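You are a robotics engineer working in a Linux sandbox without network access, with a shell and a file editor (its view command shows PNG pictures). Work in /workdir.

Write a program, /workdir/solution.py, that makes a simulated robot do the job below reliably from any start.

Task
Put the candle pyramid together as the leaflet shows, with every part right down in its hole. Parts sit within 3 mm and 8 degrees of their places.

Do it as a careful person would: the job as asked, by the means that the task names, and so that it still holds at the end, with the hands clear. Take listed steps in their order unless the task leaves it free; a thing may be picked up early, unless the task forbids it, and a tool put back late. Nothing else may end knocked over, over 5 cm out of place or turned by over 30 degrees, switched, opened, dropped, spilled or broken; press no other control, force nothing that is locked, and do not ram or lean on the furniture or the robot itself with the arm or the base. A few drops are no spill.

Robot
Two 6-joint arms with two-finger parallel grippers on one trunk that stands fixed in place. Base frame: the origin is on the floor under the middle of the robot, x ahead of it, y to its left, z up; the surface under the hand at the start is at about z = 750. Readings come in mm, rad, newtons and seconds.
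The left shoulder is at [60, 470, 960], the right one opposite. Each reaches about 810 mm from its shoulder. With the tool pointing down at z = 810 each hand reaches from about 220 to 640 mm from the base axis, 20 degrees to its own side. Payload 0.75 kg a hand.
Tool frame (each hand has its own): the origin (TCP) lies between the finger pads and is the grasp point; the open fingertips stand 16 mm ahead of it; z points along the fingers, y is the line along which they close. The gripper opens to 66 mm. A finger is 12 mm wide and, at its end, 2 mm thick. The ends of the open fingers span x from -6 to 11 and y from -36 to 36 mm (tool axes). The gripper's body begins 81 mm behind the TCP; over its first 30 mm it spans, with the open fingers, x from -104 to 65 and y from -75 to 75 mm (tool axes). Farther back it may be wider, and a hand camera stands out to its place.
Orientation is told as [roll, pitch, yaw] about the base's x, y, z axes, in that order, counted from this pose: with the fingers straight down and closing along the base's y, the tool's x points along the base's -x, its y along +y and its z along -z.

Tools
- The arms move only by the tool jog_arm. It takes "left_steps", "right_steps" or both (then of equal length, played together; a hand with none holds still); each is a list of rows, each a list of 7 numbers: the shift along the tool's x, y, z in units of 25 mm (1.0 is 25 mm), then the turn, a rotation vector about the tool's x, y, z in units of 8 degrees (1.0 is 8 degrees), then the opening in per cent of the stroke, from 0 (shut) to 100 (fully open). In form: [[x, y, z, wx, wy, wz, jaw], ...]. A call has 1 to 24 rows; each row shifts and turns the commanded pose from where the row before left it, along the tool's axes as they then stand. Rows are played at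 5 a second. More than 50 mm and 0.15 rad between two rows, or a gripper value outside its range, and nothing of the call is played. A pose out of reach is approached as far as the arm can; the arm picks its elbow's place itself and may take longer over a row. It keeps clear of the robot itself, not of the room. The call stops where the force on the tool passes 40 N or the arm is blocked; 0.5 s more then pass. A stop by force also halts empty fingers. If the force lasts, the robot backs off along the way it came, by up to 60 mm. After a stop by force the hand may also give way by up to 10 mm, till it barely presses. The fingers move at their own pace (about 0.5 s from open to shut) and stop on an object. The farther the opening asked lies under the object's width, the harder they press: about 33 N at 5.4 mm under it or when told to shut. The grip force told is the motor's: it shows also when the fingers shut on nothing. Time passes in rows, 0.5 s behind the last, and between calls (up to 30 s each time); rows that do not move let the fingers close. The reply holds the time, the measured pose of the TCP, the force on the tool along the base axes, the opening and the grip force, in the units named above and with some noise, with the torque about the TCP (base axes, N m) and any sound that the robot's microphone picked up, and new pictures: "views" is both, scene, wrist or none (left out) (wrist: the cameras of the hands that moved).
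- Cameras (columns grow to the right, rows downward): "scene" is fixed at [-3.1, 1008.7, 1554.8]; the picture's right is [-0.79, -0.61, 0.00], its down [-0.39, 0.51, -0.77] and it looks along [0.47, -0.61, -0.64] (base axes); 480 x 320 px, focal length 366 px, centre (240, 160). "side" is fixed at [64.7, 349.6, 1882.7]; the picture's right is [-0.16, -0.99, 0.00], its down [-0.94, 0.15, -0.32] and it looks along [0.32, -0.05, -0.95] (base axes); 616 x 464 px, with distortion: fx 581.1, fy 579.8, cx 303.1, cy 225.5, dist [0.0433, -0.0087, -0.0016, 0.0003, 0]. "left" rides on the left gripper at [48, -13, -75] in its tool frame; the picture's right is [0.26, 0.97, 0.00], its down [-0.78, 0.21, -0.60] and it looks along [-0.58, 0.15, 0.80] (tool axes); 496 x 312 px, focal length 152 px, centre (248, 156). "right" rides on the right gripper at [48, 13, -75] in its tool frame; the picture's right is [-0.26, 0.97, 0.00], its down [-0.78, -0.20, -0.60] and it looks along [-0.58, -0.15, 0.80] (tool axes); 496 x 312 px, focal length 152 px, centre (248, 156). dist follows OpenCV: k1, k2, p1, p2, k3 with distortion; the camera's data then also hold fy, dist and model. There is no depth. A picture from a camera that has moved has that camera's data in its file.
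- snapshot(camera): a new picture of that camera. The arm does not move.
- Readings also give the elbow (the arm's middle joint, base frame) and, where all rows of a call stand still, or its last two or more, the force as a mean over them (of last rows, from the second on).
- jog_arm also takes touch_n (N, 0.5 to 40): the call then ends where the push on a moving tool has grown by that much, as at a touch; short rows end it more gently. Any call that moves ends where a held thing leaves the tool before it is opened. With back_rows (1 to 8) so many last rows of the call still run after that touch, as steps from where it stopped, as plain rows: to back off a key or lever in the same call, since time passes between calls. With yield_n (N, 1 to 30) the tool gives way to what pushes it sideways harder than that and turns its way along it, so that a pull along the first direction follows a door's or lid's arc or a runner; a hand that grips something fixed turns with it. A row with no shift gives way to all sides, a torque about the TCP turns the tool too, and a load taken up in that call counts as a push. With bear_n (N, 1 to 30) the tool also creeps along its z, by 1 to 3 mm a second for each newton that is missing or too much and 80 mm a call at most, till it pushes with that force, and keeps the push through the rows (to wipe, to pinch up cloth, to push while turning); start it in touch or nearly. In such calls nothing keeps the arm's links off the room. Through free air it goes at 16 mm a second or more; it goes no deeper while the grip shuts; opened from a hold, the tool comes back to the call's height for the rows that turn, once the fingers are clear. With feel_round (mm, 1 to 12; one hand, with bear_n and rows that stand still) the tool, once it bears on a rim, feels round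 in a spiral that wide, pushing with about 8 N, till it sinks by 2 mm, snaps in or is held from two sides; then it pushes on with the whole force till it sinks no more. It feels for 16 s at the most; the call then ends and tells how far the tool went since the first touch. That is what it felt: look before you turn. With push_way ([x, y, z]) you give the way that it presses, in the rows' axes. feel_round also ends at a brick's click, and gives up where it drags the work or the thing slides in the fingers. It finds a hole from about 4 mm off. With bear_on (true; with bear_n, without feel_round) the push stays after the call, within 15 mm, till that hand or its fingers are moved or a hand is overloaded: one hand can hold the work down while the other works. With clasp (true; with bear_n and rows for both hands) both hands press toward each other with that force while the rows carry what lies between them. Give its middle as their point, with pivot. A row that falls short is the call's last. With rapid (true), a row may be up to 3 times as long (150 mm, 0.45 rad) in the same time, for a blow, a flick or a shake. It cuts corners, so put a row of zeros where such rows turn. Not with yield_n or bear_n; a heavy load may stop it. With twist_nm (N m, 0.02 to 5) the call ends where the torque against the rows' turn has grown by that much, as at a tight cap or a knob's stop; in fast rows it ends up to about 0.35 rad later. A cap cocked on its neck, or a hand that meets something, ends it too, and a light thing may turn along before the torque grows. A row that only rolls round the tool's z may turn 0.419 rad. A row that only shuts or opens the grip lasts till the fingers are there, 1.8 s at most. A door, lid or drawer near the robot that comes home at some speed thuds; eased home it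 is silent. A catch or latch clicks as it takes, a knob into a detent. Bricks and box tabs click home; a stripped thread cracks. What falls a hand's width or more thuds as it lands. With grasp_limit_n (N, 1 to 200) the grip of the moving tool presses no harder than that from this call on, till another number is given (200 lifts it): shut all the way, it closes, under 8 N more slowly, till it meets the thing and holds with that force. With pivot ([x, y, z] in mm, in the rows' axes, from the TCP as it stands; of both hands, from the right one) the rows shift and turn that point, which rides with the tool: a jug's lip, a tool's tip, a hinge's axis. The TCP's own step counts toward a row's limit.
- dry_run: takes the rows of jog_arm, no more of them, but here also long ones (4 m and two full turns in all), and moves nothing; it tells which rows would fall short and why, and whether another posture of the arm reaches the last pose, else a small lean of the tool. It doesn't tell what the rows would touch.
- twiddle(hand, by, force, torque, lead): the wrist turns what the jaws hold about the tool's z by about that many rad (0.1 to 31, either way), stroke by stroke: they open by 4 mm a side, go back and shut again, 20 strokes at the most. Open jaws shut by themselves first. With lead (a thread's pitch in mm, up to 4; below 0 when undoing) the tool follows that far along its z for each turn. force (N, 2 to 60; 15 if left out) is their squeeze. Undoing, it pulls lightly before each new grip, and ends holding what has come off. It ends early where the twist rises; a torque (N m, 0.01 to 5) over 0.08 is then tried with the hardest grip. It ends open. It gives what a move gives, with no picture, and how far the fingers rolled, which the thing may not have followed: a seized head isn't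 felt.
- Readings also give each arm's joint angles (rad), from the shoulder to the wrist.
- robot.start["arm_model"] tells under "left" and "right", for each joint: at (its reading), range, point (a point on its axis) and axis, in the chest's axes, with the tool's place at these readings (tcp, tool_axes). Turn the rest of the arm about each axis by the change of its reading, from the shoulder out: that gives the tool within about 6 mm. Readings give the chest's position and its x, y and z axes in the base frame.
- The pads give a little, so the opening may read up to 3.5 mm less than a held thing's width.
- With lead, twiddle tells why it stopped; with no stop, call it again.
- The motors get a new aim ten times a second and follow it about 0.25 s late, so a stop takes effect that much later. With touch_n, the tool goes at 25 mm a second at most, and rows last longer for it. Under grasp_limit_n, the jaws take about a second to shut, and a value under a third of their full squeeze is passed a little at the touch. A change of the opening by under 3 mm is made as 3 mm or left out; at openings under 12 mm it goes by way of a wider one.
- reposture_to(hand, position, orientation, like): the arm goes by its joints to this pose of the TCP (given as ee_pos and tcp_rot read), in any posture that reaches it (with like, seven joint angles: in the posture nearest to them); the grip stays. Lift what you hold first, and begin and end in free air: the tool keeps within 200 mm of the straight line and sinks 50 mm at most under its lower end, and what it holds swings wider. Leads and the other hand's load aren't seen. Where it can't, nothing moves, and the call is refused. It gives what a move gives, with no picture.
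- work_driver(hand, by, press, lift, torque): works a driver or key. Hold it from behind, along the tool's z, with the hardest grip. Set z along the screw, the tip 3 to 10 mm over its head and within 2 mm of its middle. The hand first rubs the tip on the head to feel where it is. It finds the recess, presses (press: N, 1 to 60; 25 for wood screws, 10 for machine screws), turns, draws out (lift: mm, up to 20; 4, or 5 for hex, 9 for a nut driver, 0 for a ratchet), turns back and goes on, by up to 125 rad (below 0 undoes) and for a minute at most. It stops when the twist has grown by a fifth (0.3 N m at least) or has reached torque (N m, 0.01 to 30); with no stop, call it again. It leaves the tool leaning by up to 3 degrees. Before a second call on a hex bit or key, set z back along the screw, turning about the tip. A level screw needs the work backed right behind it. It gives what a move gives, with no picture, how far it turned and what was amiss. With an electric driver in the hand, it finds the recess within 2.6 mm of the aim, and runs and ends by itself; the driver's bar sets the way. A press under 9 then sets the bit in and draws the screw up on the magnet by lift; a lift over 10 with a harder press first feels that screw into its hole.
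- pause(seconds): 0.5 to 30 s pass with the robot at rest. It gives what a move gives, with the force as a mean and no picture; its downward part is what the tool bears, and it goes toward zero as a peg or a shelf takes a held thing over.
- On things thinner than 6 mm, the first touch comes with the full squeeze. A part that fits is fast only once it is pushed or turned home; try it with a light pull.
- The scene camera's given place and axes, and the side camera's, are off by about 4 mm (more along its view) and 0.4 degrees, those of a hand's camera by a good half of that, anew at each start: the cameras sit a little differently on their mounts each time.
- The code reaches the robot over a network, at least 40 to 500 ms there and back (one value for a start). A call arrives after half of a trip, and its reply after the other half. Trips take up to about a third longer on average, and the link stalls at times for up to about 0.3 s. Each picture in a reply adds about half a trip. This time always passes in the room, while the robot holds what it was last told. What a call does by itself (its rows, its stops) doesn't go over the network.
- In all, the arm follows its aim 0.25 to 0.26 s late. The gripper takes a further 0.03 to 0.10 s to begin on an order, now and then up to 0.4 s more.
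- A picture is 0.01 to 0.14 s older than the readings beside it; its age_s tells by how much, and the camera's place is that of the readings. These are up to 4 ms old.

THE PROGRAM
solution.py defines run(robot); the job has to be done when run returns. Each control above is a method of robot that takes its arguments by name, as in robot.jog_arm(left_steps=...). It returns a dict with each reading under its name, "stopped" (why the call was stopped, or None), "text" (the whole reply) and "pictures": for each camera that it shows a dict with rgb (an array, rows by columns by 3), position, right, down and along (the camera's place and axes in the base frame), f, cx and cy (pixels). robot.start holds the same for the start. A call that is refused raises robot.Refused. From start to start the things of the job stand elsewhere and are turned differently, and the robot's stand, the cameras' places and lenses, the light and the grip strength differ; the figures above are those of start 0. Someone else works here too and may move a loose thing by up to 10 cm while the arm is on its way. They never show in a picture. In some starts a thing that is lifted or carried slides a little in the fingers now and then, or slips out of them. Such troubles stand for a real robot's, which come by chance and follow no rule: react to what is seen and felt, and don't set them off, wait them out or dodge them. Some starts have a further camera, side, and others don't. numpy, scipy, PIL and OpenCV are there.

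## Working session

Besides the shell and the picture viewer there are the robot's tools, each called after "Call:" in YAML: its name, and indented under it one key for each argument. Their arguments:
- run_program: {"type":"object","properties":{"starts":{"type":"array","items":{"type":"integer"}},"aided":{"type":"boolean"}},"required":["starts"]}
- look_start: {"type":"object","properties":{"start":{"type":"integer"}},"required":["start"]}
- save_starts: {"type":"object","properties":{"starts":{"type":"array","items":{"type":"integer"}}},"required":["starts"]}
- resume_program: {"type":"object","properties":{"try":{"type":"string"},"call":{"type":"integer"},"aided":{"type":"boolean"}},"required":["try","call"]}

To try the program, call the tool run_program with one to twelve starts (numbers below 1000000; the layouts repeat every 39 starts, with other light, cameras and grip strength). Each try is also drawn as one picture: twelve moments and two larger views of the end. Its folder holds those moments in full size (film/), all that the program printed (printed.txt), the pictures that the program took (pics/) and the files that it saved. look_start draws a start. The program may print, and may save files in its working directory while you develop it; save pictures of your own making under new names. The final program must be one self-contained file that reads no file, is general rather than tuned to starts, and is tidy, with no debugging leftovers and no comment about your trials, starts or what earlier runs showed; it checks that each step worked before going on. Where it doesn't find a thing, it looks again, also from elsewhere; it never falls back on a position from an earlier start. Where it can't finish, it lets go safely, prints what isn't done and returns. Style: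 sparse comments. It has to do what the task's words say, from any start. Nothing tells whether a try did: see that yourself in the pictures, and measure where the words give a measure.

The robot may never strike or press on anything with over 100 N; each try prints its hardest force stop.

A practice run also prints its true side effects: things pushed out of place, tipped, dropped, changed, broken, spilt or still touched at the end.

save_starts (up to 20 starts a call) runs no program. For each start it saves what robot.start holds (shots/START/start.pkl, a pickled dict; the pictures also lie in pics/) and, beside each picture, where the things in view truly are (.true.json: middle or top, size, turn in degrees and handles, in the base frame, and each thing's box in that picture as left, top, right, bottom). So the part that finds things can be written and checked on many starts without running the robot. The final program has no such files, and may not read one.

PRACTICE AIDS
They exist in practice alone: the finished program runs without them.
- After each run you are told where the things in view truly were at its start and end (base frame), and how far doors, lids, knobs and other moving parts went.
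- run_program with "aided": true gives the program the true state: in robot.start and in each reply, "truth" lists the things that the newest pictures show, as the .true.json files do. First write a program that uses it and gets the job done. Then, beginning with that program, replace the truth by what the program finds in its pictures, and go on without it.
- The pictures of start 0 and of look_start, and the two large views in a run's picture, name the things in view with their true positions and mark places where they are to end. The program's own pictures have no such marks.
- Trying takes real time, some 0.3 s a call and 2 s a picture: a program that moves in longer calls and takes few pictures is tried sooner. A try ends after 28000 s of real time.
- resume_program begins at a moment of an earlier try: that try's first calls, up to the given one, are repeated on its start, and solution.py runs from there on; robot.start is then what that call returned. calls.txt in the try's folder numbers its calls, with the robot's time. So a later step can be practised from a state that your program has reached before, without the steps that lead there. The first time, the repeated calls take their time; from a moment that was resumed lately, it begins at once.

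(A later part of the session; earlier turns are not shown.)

```bash
cd /workdir && wc -l src/*.py && cat build.sh && cat src/a_geo.py src/b_parts.py
```

```text
   287 src/a_geo.py
   160 src/b_parts.py
   234 src/c_vision.py
   155 src/d_arm.py
   272 src/e_cell.py
   187 src/f_paths.py
   163 src/g_find.py
   222 src/h_plan.py
   293 src/i_hands.py
   238 src/j_job.py
  2211 total
cat src/[a-z]_*.py "$@" > solution.py
import itertools
import math

import cv2
import numpy as np
from scipy.spatial import ConvexHull

X, Y, Z = np.eye(3)
DEG = math.pi / 180
MAT, TABLE, RACK, BOARD, BRASS, CREAM, WHITE, RED, GREEN, BLACK, STEEL, HOLE, OTHER = range(13)


# ---------------------------------------------------------------- poses

def norm(v):
    return float(np.linalg.norm(v))


def unit(v):
    v = np.asarray(v, float)
    return v / (np.linalg.norm(v, axis=-1, keepdims=True) + 1e-12)


def dot(a, b):
    return np.einsum('...i,...i->...', a, b)


def rot(v):
    return cv2.Rodrigues(np.asarray(v, float))[0]


def rotvec(R):
    v = np.array([R[2, 1] - R[1, 2], R[0, 2] - R[2, 0], R[1, 0] - R[0, 1]]) / 2
    s, c = norm(v), (np.trace(R) - 1) / 2
    if c < -0.99:
        return cv2.Rodrigues(np.ascontiguousarray(R))[0].ravel()
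    return v * (math.atan2(s, c) / s if s > 1e-12 else 1.0)


def pose(p=(0, 0, 0), R=None):
    T = np.eye(4)
    T[:3, 3] = p
    if R is not None:
        T[:3, :3] = R
    return T


def spin(angle, axis=Z, about=(0, 0, 0)):
    R = rot(np.asarray(axis, float) * angle)
    return pose(np.asarray(about, float) - R @ about, R)


def inv(T):
    return pose(-T[:3, :3].T @ T[:3, 3], T[:3, :3].T)


def apply(T, P):
    return np.asarray(P, float) @ T[:3, :3].T + T[:3, 3]


def shifted(T, d):
    return pose(T[:3, 3] + d, T[:3, :3])


def nudge(T, d):
    """Shift by d[:3] and turn by d[3:] about the pose's own origin, in the outer axes."""
    return pose(T[:3, 3] + d[:3], rot(d[3:]) @ T[:3, :3])


def gap(T, T0):
    return np.r_[T[:3, 3] - T0[:3, 3], rotvec(T[:3, :3] @ T0[:3, :3].T)]


def angle(a, b):
    return math.atan2(norm(np.cross(a, b)), float(np.dot(a, b)))


def swing(a, b):
    axis = np.cross(a, b)
    if norm(axis) < 1e-9:
        axis = np.cross(a, X if abs(a[0]) < 0.9 else Y)
    return rot(unit(axis) * angle(a, b))


def wrap(a, period=2 * math.pi):
    return (a + period / 2) % period - period / 2


# ---------------------------------------------------------------- shapes

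def polygon(r, n, turn=0.0):
    return [(r * math.cos(a), r * math.sin(a)) for a in np.arange(n) * 2 * math.pi / n + turn]


class Shape:
    """A union of cone frustums and convex hulls, with the edges that a camera can see on it."""

    def __init__(self, step=2.0):
        self.step = step
        self.cones, self.hulls, self.edges = [], [], []

    def _edge(self, P, tangent, n1, n2, spacing, colour):
        parts = np.broadcast_arrays(P, tangent, n1, n2)
        self.edges.append(np.c_[np.hstack(parts), np.tile([spacing, colour], (len(P), 1))])

    def _circle(self, r):
        a = np.linspace(0, 2 * math.pi, int(np.clip(round(r * 1.6 / self.step) * 4, 12, 120)), endpoint=False)
        return np.c_[np.cos(a), np.sin(a), 0 * a], np.c_[-np.sin(a), np.cos(a), 0 * a]

    def _line(self, a, b):
        n = int(max(2, round(norm(b - a) / self.step)))
        return a + np.outer((np.arange(n) + 0.5) / n, b - a), unit(b - a), norm(b - a) / n

    def lathe(self, colour, profile, at=(0, 0, 0)):
        at = np.array(at, float)
        full = np.array([(0, profile[0][1]), *profile, (0, profile[-1][1])], float)
        slope = unit(np.diff(full, axis=0))
        for (r0, z0), (r1, z1) in zip(profile, profile[1:]):
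            if z1 > z0:
                self.cones.append([*(at + z0 * Z), *Z, r0, r1, z1 - z0, colour])
        for (r, z), a, b in zip(full[1:], slope, slope[1:]):
            if r > 0.5 and a[0] * b[1] - a[1] * b[0] > 0.05:
                out, along = self._circle(r)
                self._edge(at + r * out + z * Z, along, out * a[1] - Z * a[0], out * b[1] - Z * b[0],
                           2 * math.pi * r / len(out), -1)
        return self

    def hull(self, colour, points, edges=True):
        points = np.asarray(points, float)
        h = ConvexHull(points)
        _, first = np.unique(np.round(h.equations, 5) + 0.0, axis=0, return_index=True)
        self.hulls.append((h.equations[first], points, colour))
        found = {}
        for f, (corners, others) in enumerate(zip(h.simplices, h.neighbors)):
            for k, g in enumerate(others):
                if edges and h.equations[f, :3] @ h.equations[g, :3] < 0.9995:
                    found[tuple(sorted(np.delete(corners, k)))] = h.equations[f, :3], h.equations[g, :3]
        for (i, j), normals in sorted(found.items()):
            P, along, spacing = self._line(points[i], points[j])
            self._edge(P, along, *normals, spacing, -1)
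        return self

    def prism(self, colour, outline, z0, z1, T=np.eye(4), edges=True):
        return self.hull(colour, apply(T, [(x, y, z) for z in (z0, z1) for x, y in outline]), edges)

    def box(self, colour, xs, ys, zs, T=np.eye(4), edges=True):
        return self.hull(colour, apply(T, list(itertools.product(xs, ys, zs))), edges)

    def hole(self, at, r, facing=Z, colour=HOLE):
        out, along = self._circle(r)
        self._edge(np.add(at, r * out), along, facing, out, 2 * math.pi * r / len(out), colour)
        return self

    def slot(self, xs, ys, z, T=np.eye(4)):
        corners = apply(T, [(xs[0], ys[0], z), (xs[1], ys[0], z), (xs[1], ys[1], z), (xs[0], ys[1], z)])
        for a, b in zip(corners, np.roll(corners, -1, 0)):
            P, along, spacing = self._line(a, b)
            self._edge(P, along, Z, np.cross(along, Z), spacing, HOLE)
        return self

    def done(self):
        self.cones = np.array(self.cones, float).reshape(-1, 10)
        self.edges = np.vstack(self.edges) if self.edges else np.zeros((0, 14))
        c = self.cones
        balls = [np.c_[c[:, :3] + c[:, 3:6] * c[:, 8:9] / 2, np.hypot(c[:, 6:8].max(1), c[:, 8] / 2)]]
        for _, points, _ in self.hulls:
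            middle = (points.min(0) + points.max(0)) / 2
            balls.append([[*middle, np.linalg.norm(points - middle, axis=1).max()]])
        self.balls = np.vstack(balls)
        self.colours = np.r_[c[:, 9], [h[2] for h in self.hulls]].astype(int)
        low, high = (self.balls[:, :3] - self.balls[:, 3:]).min(0), (self.balls[:, :3] + self.balls[:, 3:]).max(0)
        self.middle = (low + high) / 2
        self.radius = (np.linalg.norm(self.balls[:, :3] - self.middle, axis=1) + self.balls[:, 3]).max()
        counts = np.maximum(1, np.round(c[:, 8] / self.step)).astype(int)
        self.flanks = np.array([(k, (i + 0.5) / n, side, c[k, 8] / n) for k, n in enumerate(counts)
                                for i in range(n) for side in (-1, 1)]).reshape(-1, 4)
        return self

    def surface(self, spacing):
        """Points spread over the shape's skin, and their colours."""
        found = []
        for *at, _, _, _, r0, r1, h, colour in self.cones:
            profile = np.array([(0, 0), (r0, 0), (r1, h), (0, h)])
            for a, b in zip(profile, profile[1:]):
                for r, z in np.linspace(a, b, 2 + int(norm(b - a) / spacing)):
                    ring = np.array(polygon(r, 3 + int(6.3 * r / spacing)))
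                    found.append(np.c_[ring + at[:2], np.tile((at[2] + z, colour), (len(ring), 1))])
        for _, points, colour in self.hulls:
            for a, b, c in points[ConvexHull(points).simplices]:
                n = 1 + int(max(norm(b - a), norm(c - a), norm(c - b)) / spacing)
                u, v = np.nonzero(np.add.outer(np.arange(n + 1), np.arange(n + 1)) <= n)
                found.append(np.c_[a + np.outer(u / n, b - a) + np.outer(v / n, c - a), np.full(len(u), colour)])
        found = np.vstack(found)
        found = found[np.argsort(-np.linalg.norm(found[:, :3] - self.middle, axis=1))]
        found = found[np.unique(np.floor(found[:, :3] / spacing), axis=0, return_index=True)[1]]
        found = found[self.distance(found[:, :3], 1.0) > -0.3]
        return found[:, :3], found[:, 3].astype(int)

    def outline(self, eye):
        """Edge points with their tangent, outward way, spacing, the colour inside a mark and whether they count."""
        e = self.edges
        sight = eye - e[:, :3]
        f1, f2 = dot(e[:, 6:9], sight), dot(e[:, 9:12], sight)
        mark = e[:, 13] >= 0
        usable = np.where(mark, f1 > 0.15 * np.linalg.norm(sight, axis=1), f1 * f2 < 0)
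        out = np.where(mark[:, None], e[:, 9:12], e[:, 6:9] + e[:, 9:12])
        k, share, side, spacing = self.flanks.T
        c = self.cones[k.astype(int)]
        axis, slope = c[:, 3:6], (c[:, 7] - c[:, 6]) / c[:, 8]
        v = eye - c[:, :3]
        height = dot(v, axis)
        v = v - height[:, None] * axis
        cos = (c[:, 6] + slope * height) / (np.linalg.norm(v, axis=1) + 1e-9)
        seen, cos, v = np.abs(cos) < 0.97, np.clip(cos, -1, 1), unit(v)
        way = cos[:, None] * v + (side * np.sqrt(1 - cos ** 2))[:, None] * np.cross(axis, v)
        h = share * c[:, 8]
        P = c[:, :3] + h[:, None] * axis + (c[:, 6] + slope * h)[:, None] * way
        return (np.vstack([e[:, :3], P]), np.vstack([e[:, 3:6], unit(axis + slope[:, None] * way)]),
                np.vstack([out, way - slope[:, None] * axis]), np.r_[e[:, 12], spacing],
                np.r_[e[:, 13], -np.ones(len(P))].astype(int), np.r_[usable, seen])

    def cast(self, eye, rays):
        """Distance along each unit ray to the shape, and the colour met."""
        depth, colour = np.full(len(rays), np.inf), np.full(len(rays), OTHER)
        v = self.balls[:, :3] - eye
        ahead = rays @ v.T
        outside = dot(v, v) - self.balls[:, 3] ** 2
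        i, k = np.nonzero((outside < 0) | ((ahead > 0) & (ahead ** 2 > outside)))
        t = np.full(len(i), np.inf)
        round_ = k < len(self.cones)
        with np.errstate(all='ignore'):
            t[round_] = self._meet_cones(eye, rays[i[round_]], self.cones[k[round_]])
            for h in np.unique(k[~round_]):
                planes, m = self.hulls[h - len(self.cones)][0], k == h
                rate = rays[i[m]] @ planes[:, :3].T
                reach = -(planes[:, :3] @ eye + planes[:, 3]) / rate
                enter = np.where(rate < 0, reach, -np.inf).max(1)
                leave = np.where(rate >= 0, reach, np.inf).min(1)
                t[m] = np.where((enter < leave) & (enter > 0), enter, np.inf)
        order = np.argsort(-t)
        order = order[np.isfinite(t[order])]
        depth[i[order]], colour[i[order]] = t[order], self.colours[k[order]]
        return depth, colour

    @staticmethod
    def _meet_cones(eye, d, c):
        o, axis, slope = eye - c[:, :3], c[:, 3:6], (c[:, 7] - c[:, 6]) / c[:, 8]
        oz, dz = dot(o, axis), dot(d, axis)
        r, dr = c[:, 6] + slope * oz, slope * dz
        A, B, C = 1 - dz ** 2 - dr ** 2, dot(o, d) - oz * dz - r * dr, dot(o, o) - oz ** 2 - r ** 2
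        best = np.full(len(d), np.inf)
        for t in ((-B - np.sqrt(B * B - A * C)) / A, (-B + np.sqrt(B * B - A * C)) / A):
            best = np.where((t > 0) & (t < best) & (np.abs(oz + t * dz - c[:, 8] / 2) <= c[:, 8] / 2), t, best)
        for t in (-oz / dz, (c[:, 8] - oz) / dz):
            best = np.where((t > 0) & (t < best) & (A * t * t + 2 * B * t + C <= 0), t, best)
        return best

    def distance(self, P, within=30.0):
        """Signed distance of points from the shape, cut off at `within`."""
        best = np.full(len(P), within)
        b = self.balls
        i, k = np.nonzero(dot(P, P)[:, None] - 2 * P @ b[:, :3].T + dot(b[:, :3], b[:, :3]) < (b[:, 3] + within) ** 2)
        round_ = k < len(self.cones)
        c = self.cones[k[round_]]
        o = P[i[round_]] - c[:, :3]
        h = dot(o, c[:, 3:6])
        side = np.sqrt(np.maximum(dot(o, o) - h * h, 0)) - c[:, 6] - (c[:, 7] - c[:, 6]) * np.clip(h / c[:, 8], 0, 1)
        end = np.maximum(-h, h - c[:, 8])
        np.minimum.at(best, i[round_], np.where((side > 0) & (end > 0), np.hypot(side, end), np.maximum(side, end)))
        for h in np.unique(k[~round_]):
            planes, m = self.hulls[h - len(self.cones)][0], i[k == h]
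            best[m] = np.minimum(best[m], (P[m] @ planes[:, :3].T + planes[:, 3]).max(1))
        return best


def cast(bodies, eye, rays):
    """Nearest hit among (shape, pose) pairs: distance, colour and the body's index."""
    depth, colour, which = np.full(len(rays), np.inf), np.full(len(rays), OTHER), np.full(len(rays), -1)
    for n, (shape, T) in enumerate(bodies):
        v = apply(T, shape.middle) - eye
        outside = v @ v - shape.radius ** 2
        near = np.nonzero(rays @ v > math.sqrt(outside))[0] if outside > 0 else np.arange(len(rays))
        if len(near):
            t, c = shape.cast(apply(inv(T), eye), rays[near] @ T[:3, :3])
            m = t < depth[near]
            depth[near[m]], colour[near[m]], which[near[m]] = t[m], c[m], n
    return depth, colour, which


# ---------------------------------------------------------------- the kit (mm; origin under the middle of the base)

BOARD_TOP, POST_AT, CUP_AT, PEG_AT, SLOT_AT = 18.0, 48.0, 84.5, 33.8, 22.1
MAT_X, MAT_Y = (-234.3, 111.9), (-458.0, 416.6)
QUARTERS = np.arange(4) * math.pi / 2


def kit_shape():
    s = Shape(4.0)
    s.box(MAT, MAT_X, MAT_Y, (-2, 0))
    s.prism(BOARD, polygon(110.6, 8, math.pi / 8), 0, BOARD_TOP)
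    for a in QUARTERS:
        s.hole(apply(spin(a), (POST_AT, POST_AT, BOARD_TOP)), 4.9)
        s.lathe(BRASS, [(17, 0), (17, 1.5), (8.5, 1.5), (8.5, 13)], apply(spin(a), (CUP_AT, 0, BOARD_TOP)))
    s.lathe(BRASS, [(10.8, 0), (10.8, 6)], (0, 0, BOARD_TOP)).hole((0, 0, BOARD_TOP + 6), 3.0)
    racks = [(-45.5, 170, 144.5, 15.1, 19.2), (-45.7, -245, 144.5, 15, 15.5), (64.5, -175.1, 19.9, 19.9, 29.5),
             (-170.4, -135, 20.1, 20.1, 19.1), (-192.8, 15.2, 12.6, 35.2, 7.3)]
    racks += [(-185 + 89.5 * i, 262.6, 12, 21.9, 14.3) for i in range(2)]
    racks += [(-185 + 84.7 * i, -322.8, 12, 21.9, 14.3) for i in range(4)]
    for x, y, a, b, h in racks:
        s.box(RACK, (x - a, x + a), (y - b, y + b), (0, h))
    return s.done()


def post_shape():
    return Shape().lathe(CREAM, [
        (4, 0), (5, 3), (5, 15), (9.1, 15), (9.1, 28.5), (6, 33), (9.2, 38), (7.6, 42.5), (7.5, 97), (9.2, 100),
        (6, 105.5), (9.1, 110), (9.1, 124), (4.1, 124), (4.1, 135.5), (1.5, 142.5)]).done()


def candle_shape():
    return Shape().lathe(RED, [(5.1, 0), (6.9, 4), (6.9, 65.2), (2.1, 70.3)]).done()


def fir_shape():
    s = Shape().lathe(CREAM, [(3, 0), (4, 2), (4, 8)]).lathe(BOARD, [(11.2, 8), (11.2, 11.8), (3.8, 11.8), (3.8, 16.6)])
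    return s.lathe(GREEN, [(13.2, 16.6), (13.2, 25), (10.8, 27), (10.8, 37.7), (7.7, 40), (7.7, 51.7), (2.6, 54),
                           (0.5, 64.5)]).done()


def snowman_shape():
    s = Shape().lathe(WHITE, [(3, 0), (4, 2), (4, 8), (9.6, 8), (13.6, 14.2), (13.6, 23.7), (8.7, 32.4), (10.4, 36.8),
                              (10.4, 43.3), (7, 48)])
    return s.lathe(BLACK, [(10.6, 48), (10.6, 49.6), (7.2, 49.6), (7.2, 62.4)]).done()


def disc_shape():
    s = Shape(3.0).lathe(STEEL, [(1, 0), (2.6, 5), (2.6, 19)]).lathe(WHITE, [(50.8, 19), (50.8, 27.3)])
    s.lathe(CREAM, [(7.9, 27.3), (7.9, 49)]).hole((0, 0, 49), 3.1)
    return s.hole((PEG_AT, 0, 27.3), 3.8).hole((-PEG_AT, 0, 27.3), 3.8).done()


def cross_shape():
    s = Shape()
    end = [(67.8 + 12.2 * math.cos(a), 12.2 * math.sin(a)) for a in np.linspace(-1, 1, 9) * math.pi / 2]
    for a in (1, 3):
        s.prism(RED, end + [(-x, y) for x, y in end], 0, 10.5, spin(a * math.pi / 4))
    s.lathe(RED, [(24, 0), (24, 10.5)]).hole((0, 0, 10.5), 3.3)
    for a in QUARTERS:
        s.hole(apply(spin(a), (POST_AT, POST_AT, 10.5)), 4.1)
    return s.done()


def hub_shape():
    s = Shape().lathe(STEEL, [(1, 0), (2.6, 5), (2.6, 104)])
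    s.lathe(CREAM, [(9.4, 104), (9.4, 128.2), (34.1, 128.2), (34.1, 146.2)])
    s.lathe(RED, [(7.1, 146.2), (7.1, 166), (2.6, 173)])
    for k in range(6):
        s.slot((SLOT_AT - 7.1, SLOT_AT + 7.1), (-2.1, 2.1), 146.2, spin(k * math.pi / 3))
    return s.done()


def vane_shape():
    s = Shape().box(CREAM, (-7.1, 44), (-2.1, 2.1), (0, 12.6)).box(CREAM, (-7.1, 7.1), (-2.1, 2.1), (-15, 0))
    edge = [(36, 11), (92, 22.3), (98, 20.8), (102.5, 16), (104, 8)]
    return s.prism(CREAM, edge + [(x, -y) for x, y in edge], -1.4, 1.4, pose((0, 0, 6.3), rot(X * 29 * DEG))).done()


PAD = np.array([2.5, 0, 10])


def tool(heading, tilt=0.0):
    """Fingers down, then tipped by `tilt` toward `heading`; the camera is on the near side."""
    return rot(Z * heading) @ rot(-Y * tilt) @ np.diag([-1.0, 1, -1])


class Grasp:
    """The tool's pose on a part, the part's width there and how little that hold is liked."""

    def __init__(self, at, heading, tilt, width, cost, short=0):
        self.T = pose(at, tool(heading, tilt * DEG)) @ pose(-PAD - short * Z)
        self.width, self.cost = width, cost + short / 4


def round_grasps(*places, best=20):
    return [Grasp((0, 0, h), 0, tilt, width, cost + abs(tilt - best) / 30 + 1.5 * (tilt < 0), short)
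            for h, width, cost, steepest, flattest in places for tilt in (-15, -5, 5, 15, *range(-140, 141, 10))
            for short in (0, 3.5) if steepest <= abs(tilt) <= flattest and (not short or abs(tilt) >= 40)]


class Kind:
    """A sort of part. Its origin is the tip that goes into a hole; `folds` is its symmetry, 0 if it is round."""

    def __init__(self, name, shape, count, folds, key, rests, holders, grasps):
        self.name, self.shape, self.count, self.folds, self.key = name, shape, count, folds, np.array(key, float)
        self.rests, self.holders, self.grasps = [rot(np.array(r) * DEG) for r in rests], holders, grasps
        self.points = shape.surface(4.0)[0]
        skin, colours = shape.surface(2.0)
        pick = np.random.default_rng(0).permutation(len(skin))[:170]
        self.skin, self.colours = skin[pick], colours[pick]
        self.normals = unit(np.stack([shape.distance(self.skin + d) - shape.distance(self.skin - d)
                                      for d in 0.4 * np.eye(3)], 1))
        self.colour, self.lying = np.bincount(colours).argmax(), None

    def look_alikes(self, T):
        """This pose, and those that a rough look may take for it."""
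        if self is CROSS and T[2, 2] < 0:
            return [T @ spin(math.pi, X, (0, 0, 5.25))]
        if self in (POST, CANDLE) and abs(T[2, 2]) < 0.7:
            return [T, T @ spin(math.pi, X, self.shape.middle)]
        if self is VANE:
            return [T, T @ spin(math.pi, X, (0, 0, 6.3))]
        return [T]

    def spins(self):
        return np.arange(self.folds or 36) * 2 * math.pi / (self.folds or 36)


def tipped(*angles):
    return [(0, a, 0) for a in angles]


RACK_X = (-165, -85, -5, 75)
DISC = Kind('snow disc', disc_shape(), 1, 0, (0, 0, 25), tipped(0, 21, 35), [(pose((-170.2, -135, 0)), 19)],
            round_grasps((40, 15.8, 0, 0, 50), best=10))
FIR = Kind('fir', fir_shape(), 1, 0, (0, 0, 30), tipped(0, 101), [(pose((-192.8, 15.2 + y, -0.6)), 8) for y in (22, -22)],
           round_grasps((35.5, 21.6, 0, 0, 100), (48.5, 15.4, 0.3, 0, 100), (22, 26.4, 1, 50, 110)))
SNOWMAN = Kind('snowman', snowman_shape(), 1, 0, (0, 0, 22), tipped(0, 95), FIR.holders,
               round_grasps((44, 20.8, 0, 0, 40), (58.5, 14.4, 0.4, 0, 90), (20, 27.2, 1, 40, 110)))
POST = Kind('post', post_shape(), 4, 0, (0, 0, 70), tipped(0, 90), [(pose((x, 170, 4.6)), 15) for x in RACK_X],
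            round_grasps((118, 18.2, 0, 0, 90), (75, 15, 0.6, 20, 110)))
CROSS = Kind('cross frame', cross_shape(), 1, 4, (0, 0, 8), tipped(0), [], [
    Grasp(rot(Z * a) @ (r, 0, 10.5), a + heading, tilt, width, cost + abs(tilt - 5) / 30)
    for a, r, width, cost in ((0, 0, 48, 0), (math.pi / 4, 38, 24.4, 0.8)) for heading in (0, math.pi)[:1 + (r > 0)]
    for tilt in range(-20, 51, 10)])
CANDLE = Kind('candle', candle_shape(), 4, 0, (0, 0, 40), tipped(0, 90), [(pose((x, -245, 0)), 16) for x in RACK_X],
              round_grasps((59, 13.8, 0, 0, 90), (65, 13.8, 0.6, 0, 50), (42, 13.8, 0.5, 20, 110)))
HUB = Kind('hub shaft', hub_shape(), 1, 0, (0, 0, 137), tipped(0, 78, 90, 139), [(pose((64.5, -175.1, -0.5)), 30)],
           round_grasps((159, 14.2, 0, 0, 70), (112, 18.8, 1.5, 90, 140), best=25))
VANE = Kind('vane', vane_shape(), 6, 1, (72, 0, 6), [(roll, 0, 0) for roll in (0, -29, -70, 70, 151, 180)],
            [(pose((x, y, 16.2), rot(Z * math.copysign(math.pi / 2, y)) @ rot(Y * 3.5 * DEG)), 14)
             for x, y in [(-185.3 + 89.6 * i, 255) for i in range(2)] + [(-185 + 84.7 * i, -315.2) for i in range(4)]],
            [Grasp((x, 0, 10.5), heading, tilt, 4.2, cost + abs(tilt - 10) / 30 + (tilt < 0))
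             for x, cost in ((10, 0), (23, 0.4)) for heading in (0, math.pi) for tilt in range(-50, 61, 10)])
VANE.lying = rot(Y * 10.5 * DEG) @ rot(X * -25 * DEG)
for _kind in FIR, SNOWMAN, POST, CANDLE, HUB:
    _kind.lying = _kind.rests[1]
KINDS = DISC, CROSS, HUB, VANE, POST, SNOWMAN, FIR, CANDLE
```

```bash
cd /workdir && cat src/d_arm.py src/e_cell.py
```

```text
# ---------------------------------------------------------------- the arms

def finger_shape(side):
    def inner(z):
        return 0.75 + 0.087 * (15 - z)

    mirror, s = np.diag([1.0, side, 1, 1]), Shape(1.5)
    blade = [(x, inner(18) + t, 18) for x in (-2.2, 7.8) for t in (0, 1.4)]
    blade += [(x, y, z) for x, z in ((-26.2, -53.9), (19.5, -39.4)) for y in (inner(z), 26.8)]
    knuckle = [(17.4 + 10 * math.cos(a), -48.8 + 10 * math.sin(a)) for a in np.radians([-70, -25, 15, 50, 85])]
    s.hull(BLACK, apply(mirror, blade))
    s.hull(BLACK, apply(mirror, [(x, y, z) for x, z in knuckle + [(0, -50)] for y in (inner(z), 27)]), edges=False)
    s.box(BLACK, (-17, 19), (inner(-57), 27), (-90, -52), mirror, edges=False).done()
    s.edges = s.edges[(s.edges[:, 2] > -30) | ((s.edges[:, 2] > -48) & (s.edges[:, 0] < 0))]
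    return s


FINGERS = {side: finger_shape(side) for side in (1, -1)}
PALM = Shape().box(OTHER, (-50, 50), (-75, 75), (-150, -81), edges=False).box(
    OTHER, (-104, 66), (-32, 32), (-150, -81), edges=False).box(
    OTHER, (32, 68), (-32, 32), (-90, -58), edges=False).lathe(OTHER, [(42, -235), (42, -150)]).done()
LINK = Shape().lathe(OTHER, [(50, -30), (50, 310)]).done()
# How far each joint rests from its aim after it has turned down, and up; and how far that may differ.
LAG = np.radians([[0.3, 1.6, 0.9, 0.12, 0.14, 0.24], [-0.28, 0.27, 0.12, -0.12, -0.11, -0.2]])
LAG_RANGE = np.radians([0.15, 0.6, 0.35, 0.08, 0.12, 0.12])
WRIST_SAG = np.radians([0, 0, 0, 0.78, 0.6, 0])
# Spread of the errors learnt from pictures: zero, give and gain of each joint, stand, tool, rest at this posture.
ERRORS = np.r_[np.array([1, 1, 1.2, 2.5, 2, 2.5, 0.01, 0.1, 0.2, 0.5, 0.7, 0.01, 0.4, 0.5, 0.3, 0.3, 0.5, 0.2]) * DEG,
               5, 4, 4, np.full(3, 0.4 * DEG), 1, 1, 2.5, np.full(3, 0.3 * DEG), 1, 1, 1, np.full(3, 0.22 * DEG)]


class Arm:
    def __init__(self, robot, side):
        self.robot, self.side = robot, side
        model = robot.start['arm_model'][side]
        points, axes, at, ranges = (np.delete(model[k], 2, 0) for k in ('point', 'axis', 'at', 'range'))
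        self.signs = np.where([1, 0, 0, 1, 0, 1], np.sign(axes[0, 2]), 1.0)
        self.shoulder = points[1] + robot.start['chest position']
        upper = points[2] - points[1]
        self.upper, self.fore, self.palm = norm(upper), norm(points[4] - points[2]), norm(model['tcp'] - points[4])
        self.crook = math.atan2((rot(-Z * at[0] * self.signs[0]) @ upper)[0], upper[2]) - at[1]
        self.low, self.high = ranges[:, 0] + 0.08, ranges[:, 1] - 0.08
        self.low[4] = 0.2
        self.lag = LAG.copy()
        self.errors, self.doubt = np.zeros(len(ERRORS)), np.diag(ERRORS ** 2)
        self.q, self.opening, self.node, self.body = None, 100.0, None, None
        self.read(robot.start)
        self.aim, self.in_step = self.q.copy(), False
        self.mount = inv(self.fk(self.q)) @ camera_pose(robot.start['pictures'][side])

    def frames(self, q):
        waist = rot(Z * q[0])
        fore = waist @ rot(Y * (q[1] + q[2]))
        rolled = fore @ rot(Z * q[3])
        R = rolled @ rot(Y * q[4]) @ rot(Z * q[5])
        elbow = self.shoulder + waist @ (math.sin(q[1] + self.crook), 0, math.cos(q[1] + self.crook)) * self.upper
        wrist = elbow + fore[:, 2] * self.fore
        return (pose(wrist + R[:, 2] * self.palm, R), np.array([self.shoulder] * 2 + [elbow] + [wrist] * 3),
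                np.array([Z, waist[:, 1], waist[:, 1], fore[:, 2], rolled[:, 1], R[:, 2]]))

    def fk(self, q):
        return self.frames(q)[0]

    def jacobian(self, q, point=(0, 0, 0)):
        T, points, axes = self.frames(q)
        return np.vstack([np.cross(axes, apply(T, point) - points).T, axes.T])

    def ik(self, T):
        w = T[:3, 3] - T[:3, 2] * self.palm - self.shoulder
        d, a, b = norm(w), self.upper, self.fore
        if not 100 < d < a + b - 0.5:
            return None
        down, q0 = math.atan2(math.hypot(w[0], w[1]), w[2]), math.atan2(w[1], w[0])
        q1 = down - math.acos((a * a + d * d - b * b) / (2 * a * d)) - self.crook
        pitch = down + math.acos((b * b + d * d - a * a) / (2 * b * d))
        R = (rot(Z * q0) @ rot(Y * pitch)).T @ T[:3, :3]
        return np.array([q0, q1, pitch - q1, math.atan2(R[1, 2], R[0, 2]), math.acos(np.clip(R[2, 2], -1, 1)),
                         math.atan2(R[2, 1], -R[2, 0])])

    def weight(self, q):
        """Rough torque of the arm's own weight at each joint, in N m."""
        T, points, axes = self.frames(q)
        masses = ((8, (points[1] + 2 * points[2]) / 3, 1), (8, (points[2] + 2 * points[3]) / 3, 2),
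                  (8.5, points[3] + 75 * T[:3, 2], 5))
        return sum(m / 1000 * dot(np.cross(Z, p - points), axes) * (np.arange(6) <= k) for m, p, k in masses)

    def lags(self, q):
        weight = self.weight(q)
        load = np.r_[1, np.clip(weight[1:3] / (6.5, 4.2), (0.3, 0.6), 2), 1, 1, 1]
        return self.lag * load + WRIST_SAG * weight

    def _joint_terms(self, q):
        return np.array([np.ones(6), self.weight(q), q - (0, 0.3, 1.3, 0, 1, 0)])

    def hand(self, q=None):
        """Where the tool truly is at these joint readings."""
        q, e = self.q if q is None else q, self.errors
        T = self.fk(q + (e[:18].reshape(3, 6) * self._joint_terms(q)).sum(0)) @ pose(e[24:27], rot(e[27:30]))
        return nudge(shifted(spin(1, e[21:24], self.shoulder) @ T, e[18:21]), e[30:])

    def error_rates(self):
        T, J = self.fk(self.q), self.jacobian(self.q)
        stand = np.eye(6)
        stand[:3, 3:] = np.cross(np.eye(3), T[:3, 3] - self.shoulder).T
        return np.hstack([*(J * t for t in self._joint_terms(self.q)), stand, np.kron(np.eye(2), T[:3, :3]), np.eye(6)])

    def belief(self):
        H = self.error_rates()
        return self.hand(), H @ self.doubt @ H.T + spread(0.12, 0.03)

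    def learn(self, T, cov):
        """Takes in the tool's pose and its covariance after a fit that began from belief()."""
        mean, before = self.belief()
        gain = self.doubt @ self.error_rates().T @ np.linalg.inv(before)
        self.errors = self.errors + gain @ gap(T, mean)
        self.doubt = self.doubt - gain @ (before - cov) @ gain.T
        self.errors[30:] += gap(T, self.hand())

    def solve(self, T):
        """Joint readings at which the tool truly stands at T, or None."""
        aim = T
        for _ in range(4):
            q = self.ik(aim)
            if q is None:
                return None
            aim = nudge(aim, gap(T, self.hand(q)))
        return q if (q > self.low).all() and (q < self.high).all() else None

    def read(self, reply):
        q = np.delete(reply[self.side + '_joint angles'], 2) * self.signs
        roll, pitch, yaw = reply[self.side + '_tcp_rot']
        T = pose(reply[self.side + '_ee_pos'], rot(Z * yaw) @ rot(Y * pitch) @ rot(X * roll) @ np.diag([-1.0, 1, -1]))
        weights = np.array([8, 8, 8, 1500, 1500, 1500.0])
        J = self.jacobian(q) * weights[:, None]
        q = q + np.linalg.solve(J.T @ J + 2500 ** 2 * np.eye(6), J.T @ (weights * gap(T, self.fk(q))))
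        if self.q is not None:
            keep = np.where(np.arange(len(ERRORS)) < 30, 1, math.exp(-norm(q - self.q) / 0.8))
            self.errors = self.errors * keep
            self.doubt = self.doubt * np.outer(keep, keep) + np.diag((1 - keep ** 2) * ERRORS ** 2)
        self.q, self.width, self.reply = q, reply[self.side + '_gripper_width'], reply

    def links(self, q=None):
        _, points, _ = self.frames(self.q if q is None else q)
        return [pose(a, swing(Z, b - a)) for a, b in (points[1:3], points[2:4])]


def camera_pose(picture):
    U, _, V = np.linalg.svd(np.c_[picture['right'], picture['down'], picture['along']])
    return pose(picture['position'], U @ V)


def finger_nodes(hand, width):
    return [Node(pose((0, side * width / 2, 0)), hand, shape) for side, shape in FINGERS.items()]


# ---------------------------------------------------------------- the robot in its room

MAT_HEIGHT = 762.0
KIT = kit_shape()
ROOM = Shape().box(TABLE, (-265, 135), (-560, 520), (-40, -12), edges=False).box(
    OTHER, (0, 6), (-232, 197), (-10, 300), pose((127, 0, -2), rot(Y * 22 * DEG)), edges=False).done()

STAND = Shape().box(OTHER, (-250, 172), (-620, 620), (-260, -126), edges=False).lathe(
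    OTHER, [(85, -126), (85, 30)], (60, 470, 0)).lathe(OTHER, [(85, -126), (85, 30)], (60, -470, 0)).done()


class Trouble(Exception):
    pass


class Lost(Trouble):
    """A part isn't where it was believed to be."""

    def __init__(self, part):
        super().__init__('the %s is not where it was' % part.kind.name)
        self.part = part


class Part:
    """A part that lies loose on the kit, hangs in an arm's hand or sits in its seat."""

    def __init__(self, kind, T, cov, on):
        self.kind, self.node, self.tries = kind, Node(None, None, kind.shape), 0
        self.rest(T, cov, on)

    def world(self):
        return self.node.world() if self.arm is None else self.arm.hand() @ self.node.T

    def rest(self, T, cov, on, seat=None):
        self.node.T, self.node.parent = inv(on.world()) @ T, on
        self.cov, self.arm, self.seat = cov, None, seat

    def hang(self, arm, T, cov):
        self.node.T, self.node.parent = T, arm.node
        self.cov, self.arm, self.seat = cov, arm, None


class Seat:
    """A place for a part on the kit or on another part.

    `gates` are the heights over it where the part meets a rim, and `drop` is the height at which it is let go."""

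    def __init__(self, T, gates, on, final=False, drop=0.0):
        self.T, self.gates, self.on, self.final, self.drop = T, gates, on, final, drop

    def world(self):
        return self.on.world() @ self.T


class Cell:
    def __init__(self, robot):
        self.robot, self.parts, self.hazards, self.failed, self.mats = robot, [], [], [], {}
        self.left, self.right = self.arms = Arm(robot, 'left'), Arm(robot, 'right')
        self.kit, self.room = Node(np.eye(4), None, KIT), Node(np.eye(4), None, ROOM)
        self.stand = Node(pose(robot.start['chest position']), None, STAND)
        self.fixed = {name: Node(camera_pose(p)) for name, p in robot.start['pictures'].items()
                      if name not in ('left', 'right')}

    def other(self, arm):
        return self.right if arm is self.left else self.left

    def held(self, arm):
        return next((part for part in self.parts if part.arm is arm), None)

    def riders(self, part):
        return [p for p in self.parts if p.node.parent is part.node]

    def forget(self, part):
        for rider in self.riders(part):
            rider.rest(rider.world(), rider.cov, self.kit)
        self.parts = [p for p in self.parts if p is not part]

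    def call(self, name, **arguments):
        try:
            reply = getattr(self.robot, name)(**arguments)
        except self.robot.Refused as error:
            self.left.in_step = self.right.in_step = False
            raise Trouble('refused: %s' % error)
        if 'left_ee_pos' in reply:
            for arm in self.arms:
                arm.read(reply)
        return reply

    def play(self, arm, aims, **options):
        """Sends a row for each aim, given as joint angles. Tells whether all were played."""
        rows, T, ahead = [], arm.fk(arm.aim), list(aims)
        while ahead:
            step = inv(T) @ arm.fk(ahead[0])
            shift, turn = step[:3, 3], rotvec(step[:3, :3])
            if norm(shift) > 48 or norm(turn) > 0.14 or np.abs(ahead[0] - arm.aim).max() > 0.15:
                ahead.insert(0, (arm.aim + ahead[0]) / 2)
            else:
                rows.append([*(shift / 25).tolist(), *(turn / (8 * DEG)).tolist(), arm.opening])
                T, arm.aim = arm.fk(ahead[0]), ahead.pop(0)
        for k in range(0, len(rows), 24):
            reply = self.call('jog_arm', **{arm.side + '_steps': rows[k:k + 24]}, **options)
            arm.in_step = not reply['stopped'] and 'out of reach' not in reply['text']
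            if self.held(arm) and arm.width < 1.2:
                raise Lost(self.held(arm))
            if not arm.in_step:
                return False
        return True

    def resync(self, arm):
        """Sets the commanded pose, which is unknown at first and after a stop, to where the arm rests."""
        aim = arm.q - arm.lags(arm.q).mean(0)
        T = arm.fk(aim)
        R = T[:3, :3] @ np.diag([-1.0, 1, -1])
        turn = [math.atan2(R[2, 1], R[2, 2]), -math.asin(R[2, 0]), math.atan2(R[1, 0], R[0, 0])]
        self.call('reposture_to', hand=arm.side, position=T[:3, 3].tolist(), orientation=turn,
                  like=np.insert(aim * arm.signs, 2, 0).tolist())
        arm.aim, arm.in_step = aim, True

    def follow(self, arm, path, **options):
        """Takes the joints through these readings, leading each by its friction, and leaves them slack there."""
        if not arm.in_step:
            self.resync(arm)
        aims, last, way = [], arm.q, np.zeros(6)
        for q in path:
            moving = np.abs(q - last) > 0.05 * DEG
            way, last = np.where(moving, np.sign(q - last), way), np.where(moving, q, last)
            down, up = arm.lags(q)
            aims.append(q - (down + up) / 2 + way * (down - up) / 2)
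        far = np.abs(path[-1] - arm.q) > 1.5 * DEG
        done = self.play(arm, aims + [aims[-1], path[-1] - (down + up) / 2], **options)
        if done and np.abs(arm.q - path[-1]).max() < 1.2 * DEG:
            arm.lag += 0.15 * np.array([way < 0, way > 0]) * far * (arm.q - path[-1])
            arm.lag = np.clip(arm.lag, LAG - LAG_RANGE, LAG + LAG_RANGE)
        return done

    def settle(self, arm, goal, tolerance, point, loose=np.zeros(3)):
        """Frees the sticking joints with short kicks till a point on the tool is in place; `loose` matters less."""
        J, extra = arm.jacobian(goal, point), np.zeros(6)
        J = np.vstack([(np.eye(3) - 0.75 * np.outer(loose, loose)) @ J[:3], 35 * J[3:]])
        for _ in range(8):
            miss = goal - arm.q
            if norm(J[:3] @ miss) < tolerance and norm(J[3:] @ miss) < max(tolerance / 2, 0.4):
                return
            best = min((np.array(c, bool) for c in itertools.product((0, 1), repeat=6) if 0 < sum(c) <= 5),
                       key=lambda c: self._remainder(J, miss, c)[1] ** 2 + 0.07 * c.sum() + ((J * c * 0.06 * DEG) ** 2).sum())
            step = self._remainder(J, miss, best)[0]
            down, up = arm.lags(arm.q)
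            rest, way = arm.q - (down + up) / 2, np.sign(step)
            kick, before = way * ((down - up) / 2 + extra) + step, arm.q
            if not self.play(arm, [rest + kick, rest + kick, rest + step]):
                raise Trouble('the %s arm is held up' % arm.side)
            extra = np.where(best, np.where((arm.q - before) * way < 0.3 * np.abs(step), extra + 0.08 * DEG, 0), extra)

    @staticmethod
    def _remainder(J, miss, chosen):
        step = np.zeros(6)
        A = J[:, chosen]
        step[chosen] = np.linalg.solve(A.T @ A + 100 * np.eye(chosen.sum()), A.T @ J @ miss)
        return step, norm(J @ (miss - step))

    def grip(self, arm, width, **options):
        arm.opening = float(np.clip(width / 0.66, 0, 100))
        self.call('jog_arm', **{arm.side + '_steps': [[0] * 6 + [arm.opening]] * 3}, **options)

    def mat(self, name, picture):
        if name not in self.mats:
            colour = mat_colour(picture['rgb'])
            if colour is None:
                return next(iter(self.mats.values()), np.array([85.0, 115, 85]))
            self.mats[name] = colour
        return self.mats[name]

    def calibrate(self):
        """Finds how each hand camera sits, from its view of the fingers at several openings."""
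        cameras, views = [Node(arm.mount, Node(np.eye(4))) for arm in self.arms], ([], [])
        for opening in (22, 55, 100):
            rows = [[0] * 6 + [opening]] * 4
            pictures = self.call('jog_arm', left_steps=rows, right_steps=rows, views='wrist')['pictures']
            for arm, camera, seen in zip(self.arms, cameras, views):
                picture, fingers = pictures[arm.side], finger_nodes(camera.parent, arm.width)
                seen.append(View(picture, camera, self.mat(arm.side, picture), fingers, camera.parent))
        for arm, camera, seen in zip(self.arms, cameras, views):
            fingers = [b for view in seen for b in view.bodies]
            align(seen, fingers, camera, spread(2.5, 0.1))
            fit(seen, fingers, {camera: (arm.mount, spread(2.5, 0.12))}, ROUGH[1:] + FINE)
            arm.mount = camera.T

    def stage(self):
        """Fresh nodes for the hands as they stand, and all that a camera may see."""
        bodies = [self.kit, self.room, self.stand]
        for arm in self.arms:
            arm.node = Node(arm.hand())
            bodies += finger_nodes(arm.node, arm.width) + [Node(T, None, LINK) for T in arm.links()]
            arm.body = Node(np.eye(4), arm.node, PALM)
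            bodies.append(arm.body)
        for part in self.parts:
            if part.arm:
                part.node.parent = part.arm.node
        return bodies + [part.node for part in self.parts]

    def dress(self, views):
        """Brings earlier views up to date with the parts that are known now."""
        shapes = [kind.shape for kind in KINDS]
        for view in views:
            view.bodies = [b for b in view.bodies if b.shape not in shapes] + [p.node for p in self.parts if not p.arm]
        return views

    def find_kit(self, views):
        """Matches the kit's plan against the fixed cameras' pictures, laid flat on the table."""
        cell, half = 5.0, 110
        x, y = np.mgrid[-400:1400:cell, -900:1300:cell]
        floor = np.stack([x, y, np.full(x.shape, MAT_HEIGHT)], -1)
        green, brown = np.zeros((2, *x.shape), np.float32)
        for view in views:
            uv, depth = view.project(floor)
            seen = view.inside(uv) & (depth > 0)
            mat, wood = view.lookup(MAT, uv), np.maximum(view.lookup(RACK, uv), view.lookup(BOARD, uv))
            green += seen * (mat - 0.7 * view.lookup(TABLE, uv))
            brown += seen * wood
        u, v = np.mgrid[-half:half + 1, -half:half + 1] * cell
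        eye = np.array([0, 0, 2e4])
        plan = KIT.cast(eye, unit(np.stack([u, v, 0 * u], -1).reshape(-1, 3) - eye))[1].reshape(u.shape)
        rim = cv2.dilate((plan != OTHER).astype(np.uint8), np.ones((13, 13))) & (plan == OTHER)
        plans = (plan == MAT) - 2.0 * rim, 3.0 * ((plan == RACK) | (plan == BOARD))
        best = -np.inf
        for turn in range(0, 360, 3):
            warp = cv2.getRotationMatrix2D((half, half), turn, 1)
            score = sum(cv2.matchTemplate(seen, cv2.warpAffine(p.astype(np.float32), warp, p.shape), cv2.TM_CCORR)
                        for seen, p in zip((green, brown), plans))
            if score.max() > best:
                best, (i, j) = score.max(), np.unravel_index(score.argmax(), score.shape)
                self.kit.T = pose(floor[i + half, j + half], rot(Z * turn * DEG))
        cov = spread((10, 10, 0.01), (0.01, 0.01, 2))
        align(views, [self.kit], self.kit, cov)
        priors = {self.kit: (self.kit.T, cov), **{v.camera: (v.camera.T, spread(5, 0.5)) for v in views}}
        fit(views, [self.kit], priors, ROUGH + FINE)
        self.room.T = self.kit.T
        return support(views, [self.kit])[0] > 0.4

    def follow_kit(self, views):
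        """Finds the kit again after it has been shifted."""
        cov = spread((6, 6, 0.01), (0.01, 0.01, 3))
        align(views, [self.kit], self.kit, cov)
        fit(views, [self.kit], {self.kit: (self.kit.T, cov)}, ROUGH + FINE)

    def overview(self):
        pictures = {name: self.call('snapshot', camera=name)['pictures'][name] for name in self.fixed}
        bodies = self.stage()
        return [View(p, self.fixed[name], self.mat(name, p), list(bodies)) for name, p in pictures.items()]

    def look(self, arm, pressed=False):
        """Takes the hand's picture and finds where the hand truly is against the kit; a pressed hand teaches nothing."""
        picture = self.call('snapshot', camera=arm.side)['pictures'][arm.side]
        bodies = [body for body in self.stage() if body is not arm.body]
        view = View(picture, Node(arm.mount, arm.node), self.mat(arm.side, picture), bodies, arm.node)
        mean, cov = arm.belief()
        cov = cov + pressed * spread(2, 0.6)
        vague = np.trace(cov[3:, 3:]) > (1.2 * DEG) ** 2
        for attempt in range(3):
            if vague or attempt:
                align([view], [self.kit], arm.node, cov if vague else cov + spread(5, 0.7) * attempt ** 2, 900)
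            found = fit([view], [self.kit], {arm.node: (mean, cov)}, ROUGH[1:] + FINE)[arm.node]
            view.score, count = support([view], [self.kit])
            view.sure = view.score > 0.55 and count > 40
            if view.sure:
                if not pressed:
                    arm.learn(arm.node.T, found)
                break
            arm.node.T = mean
        return view
```

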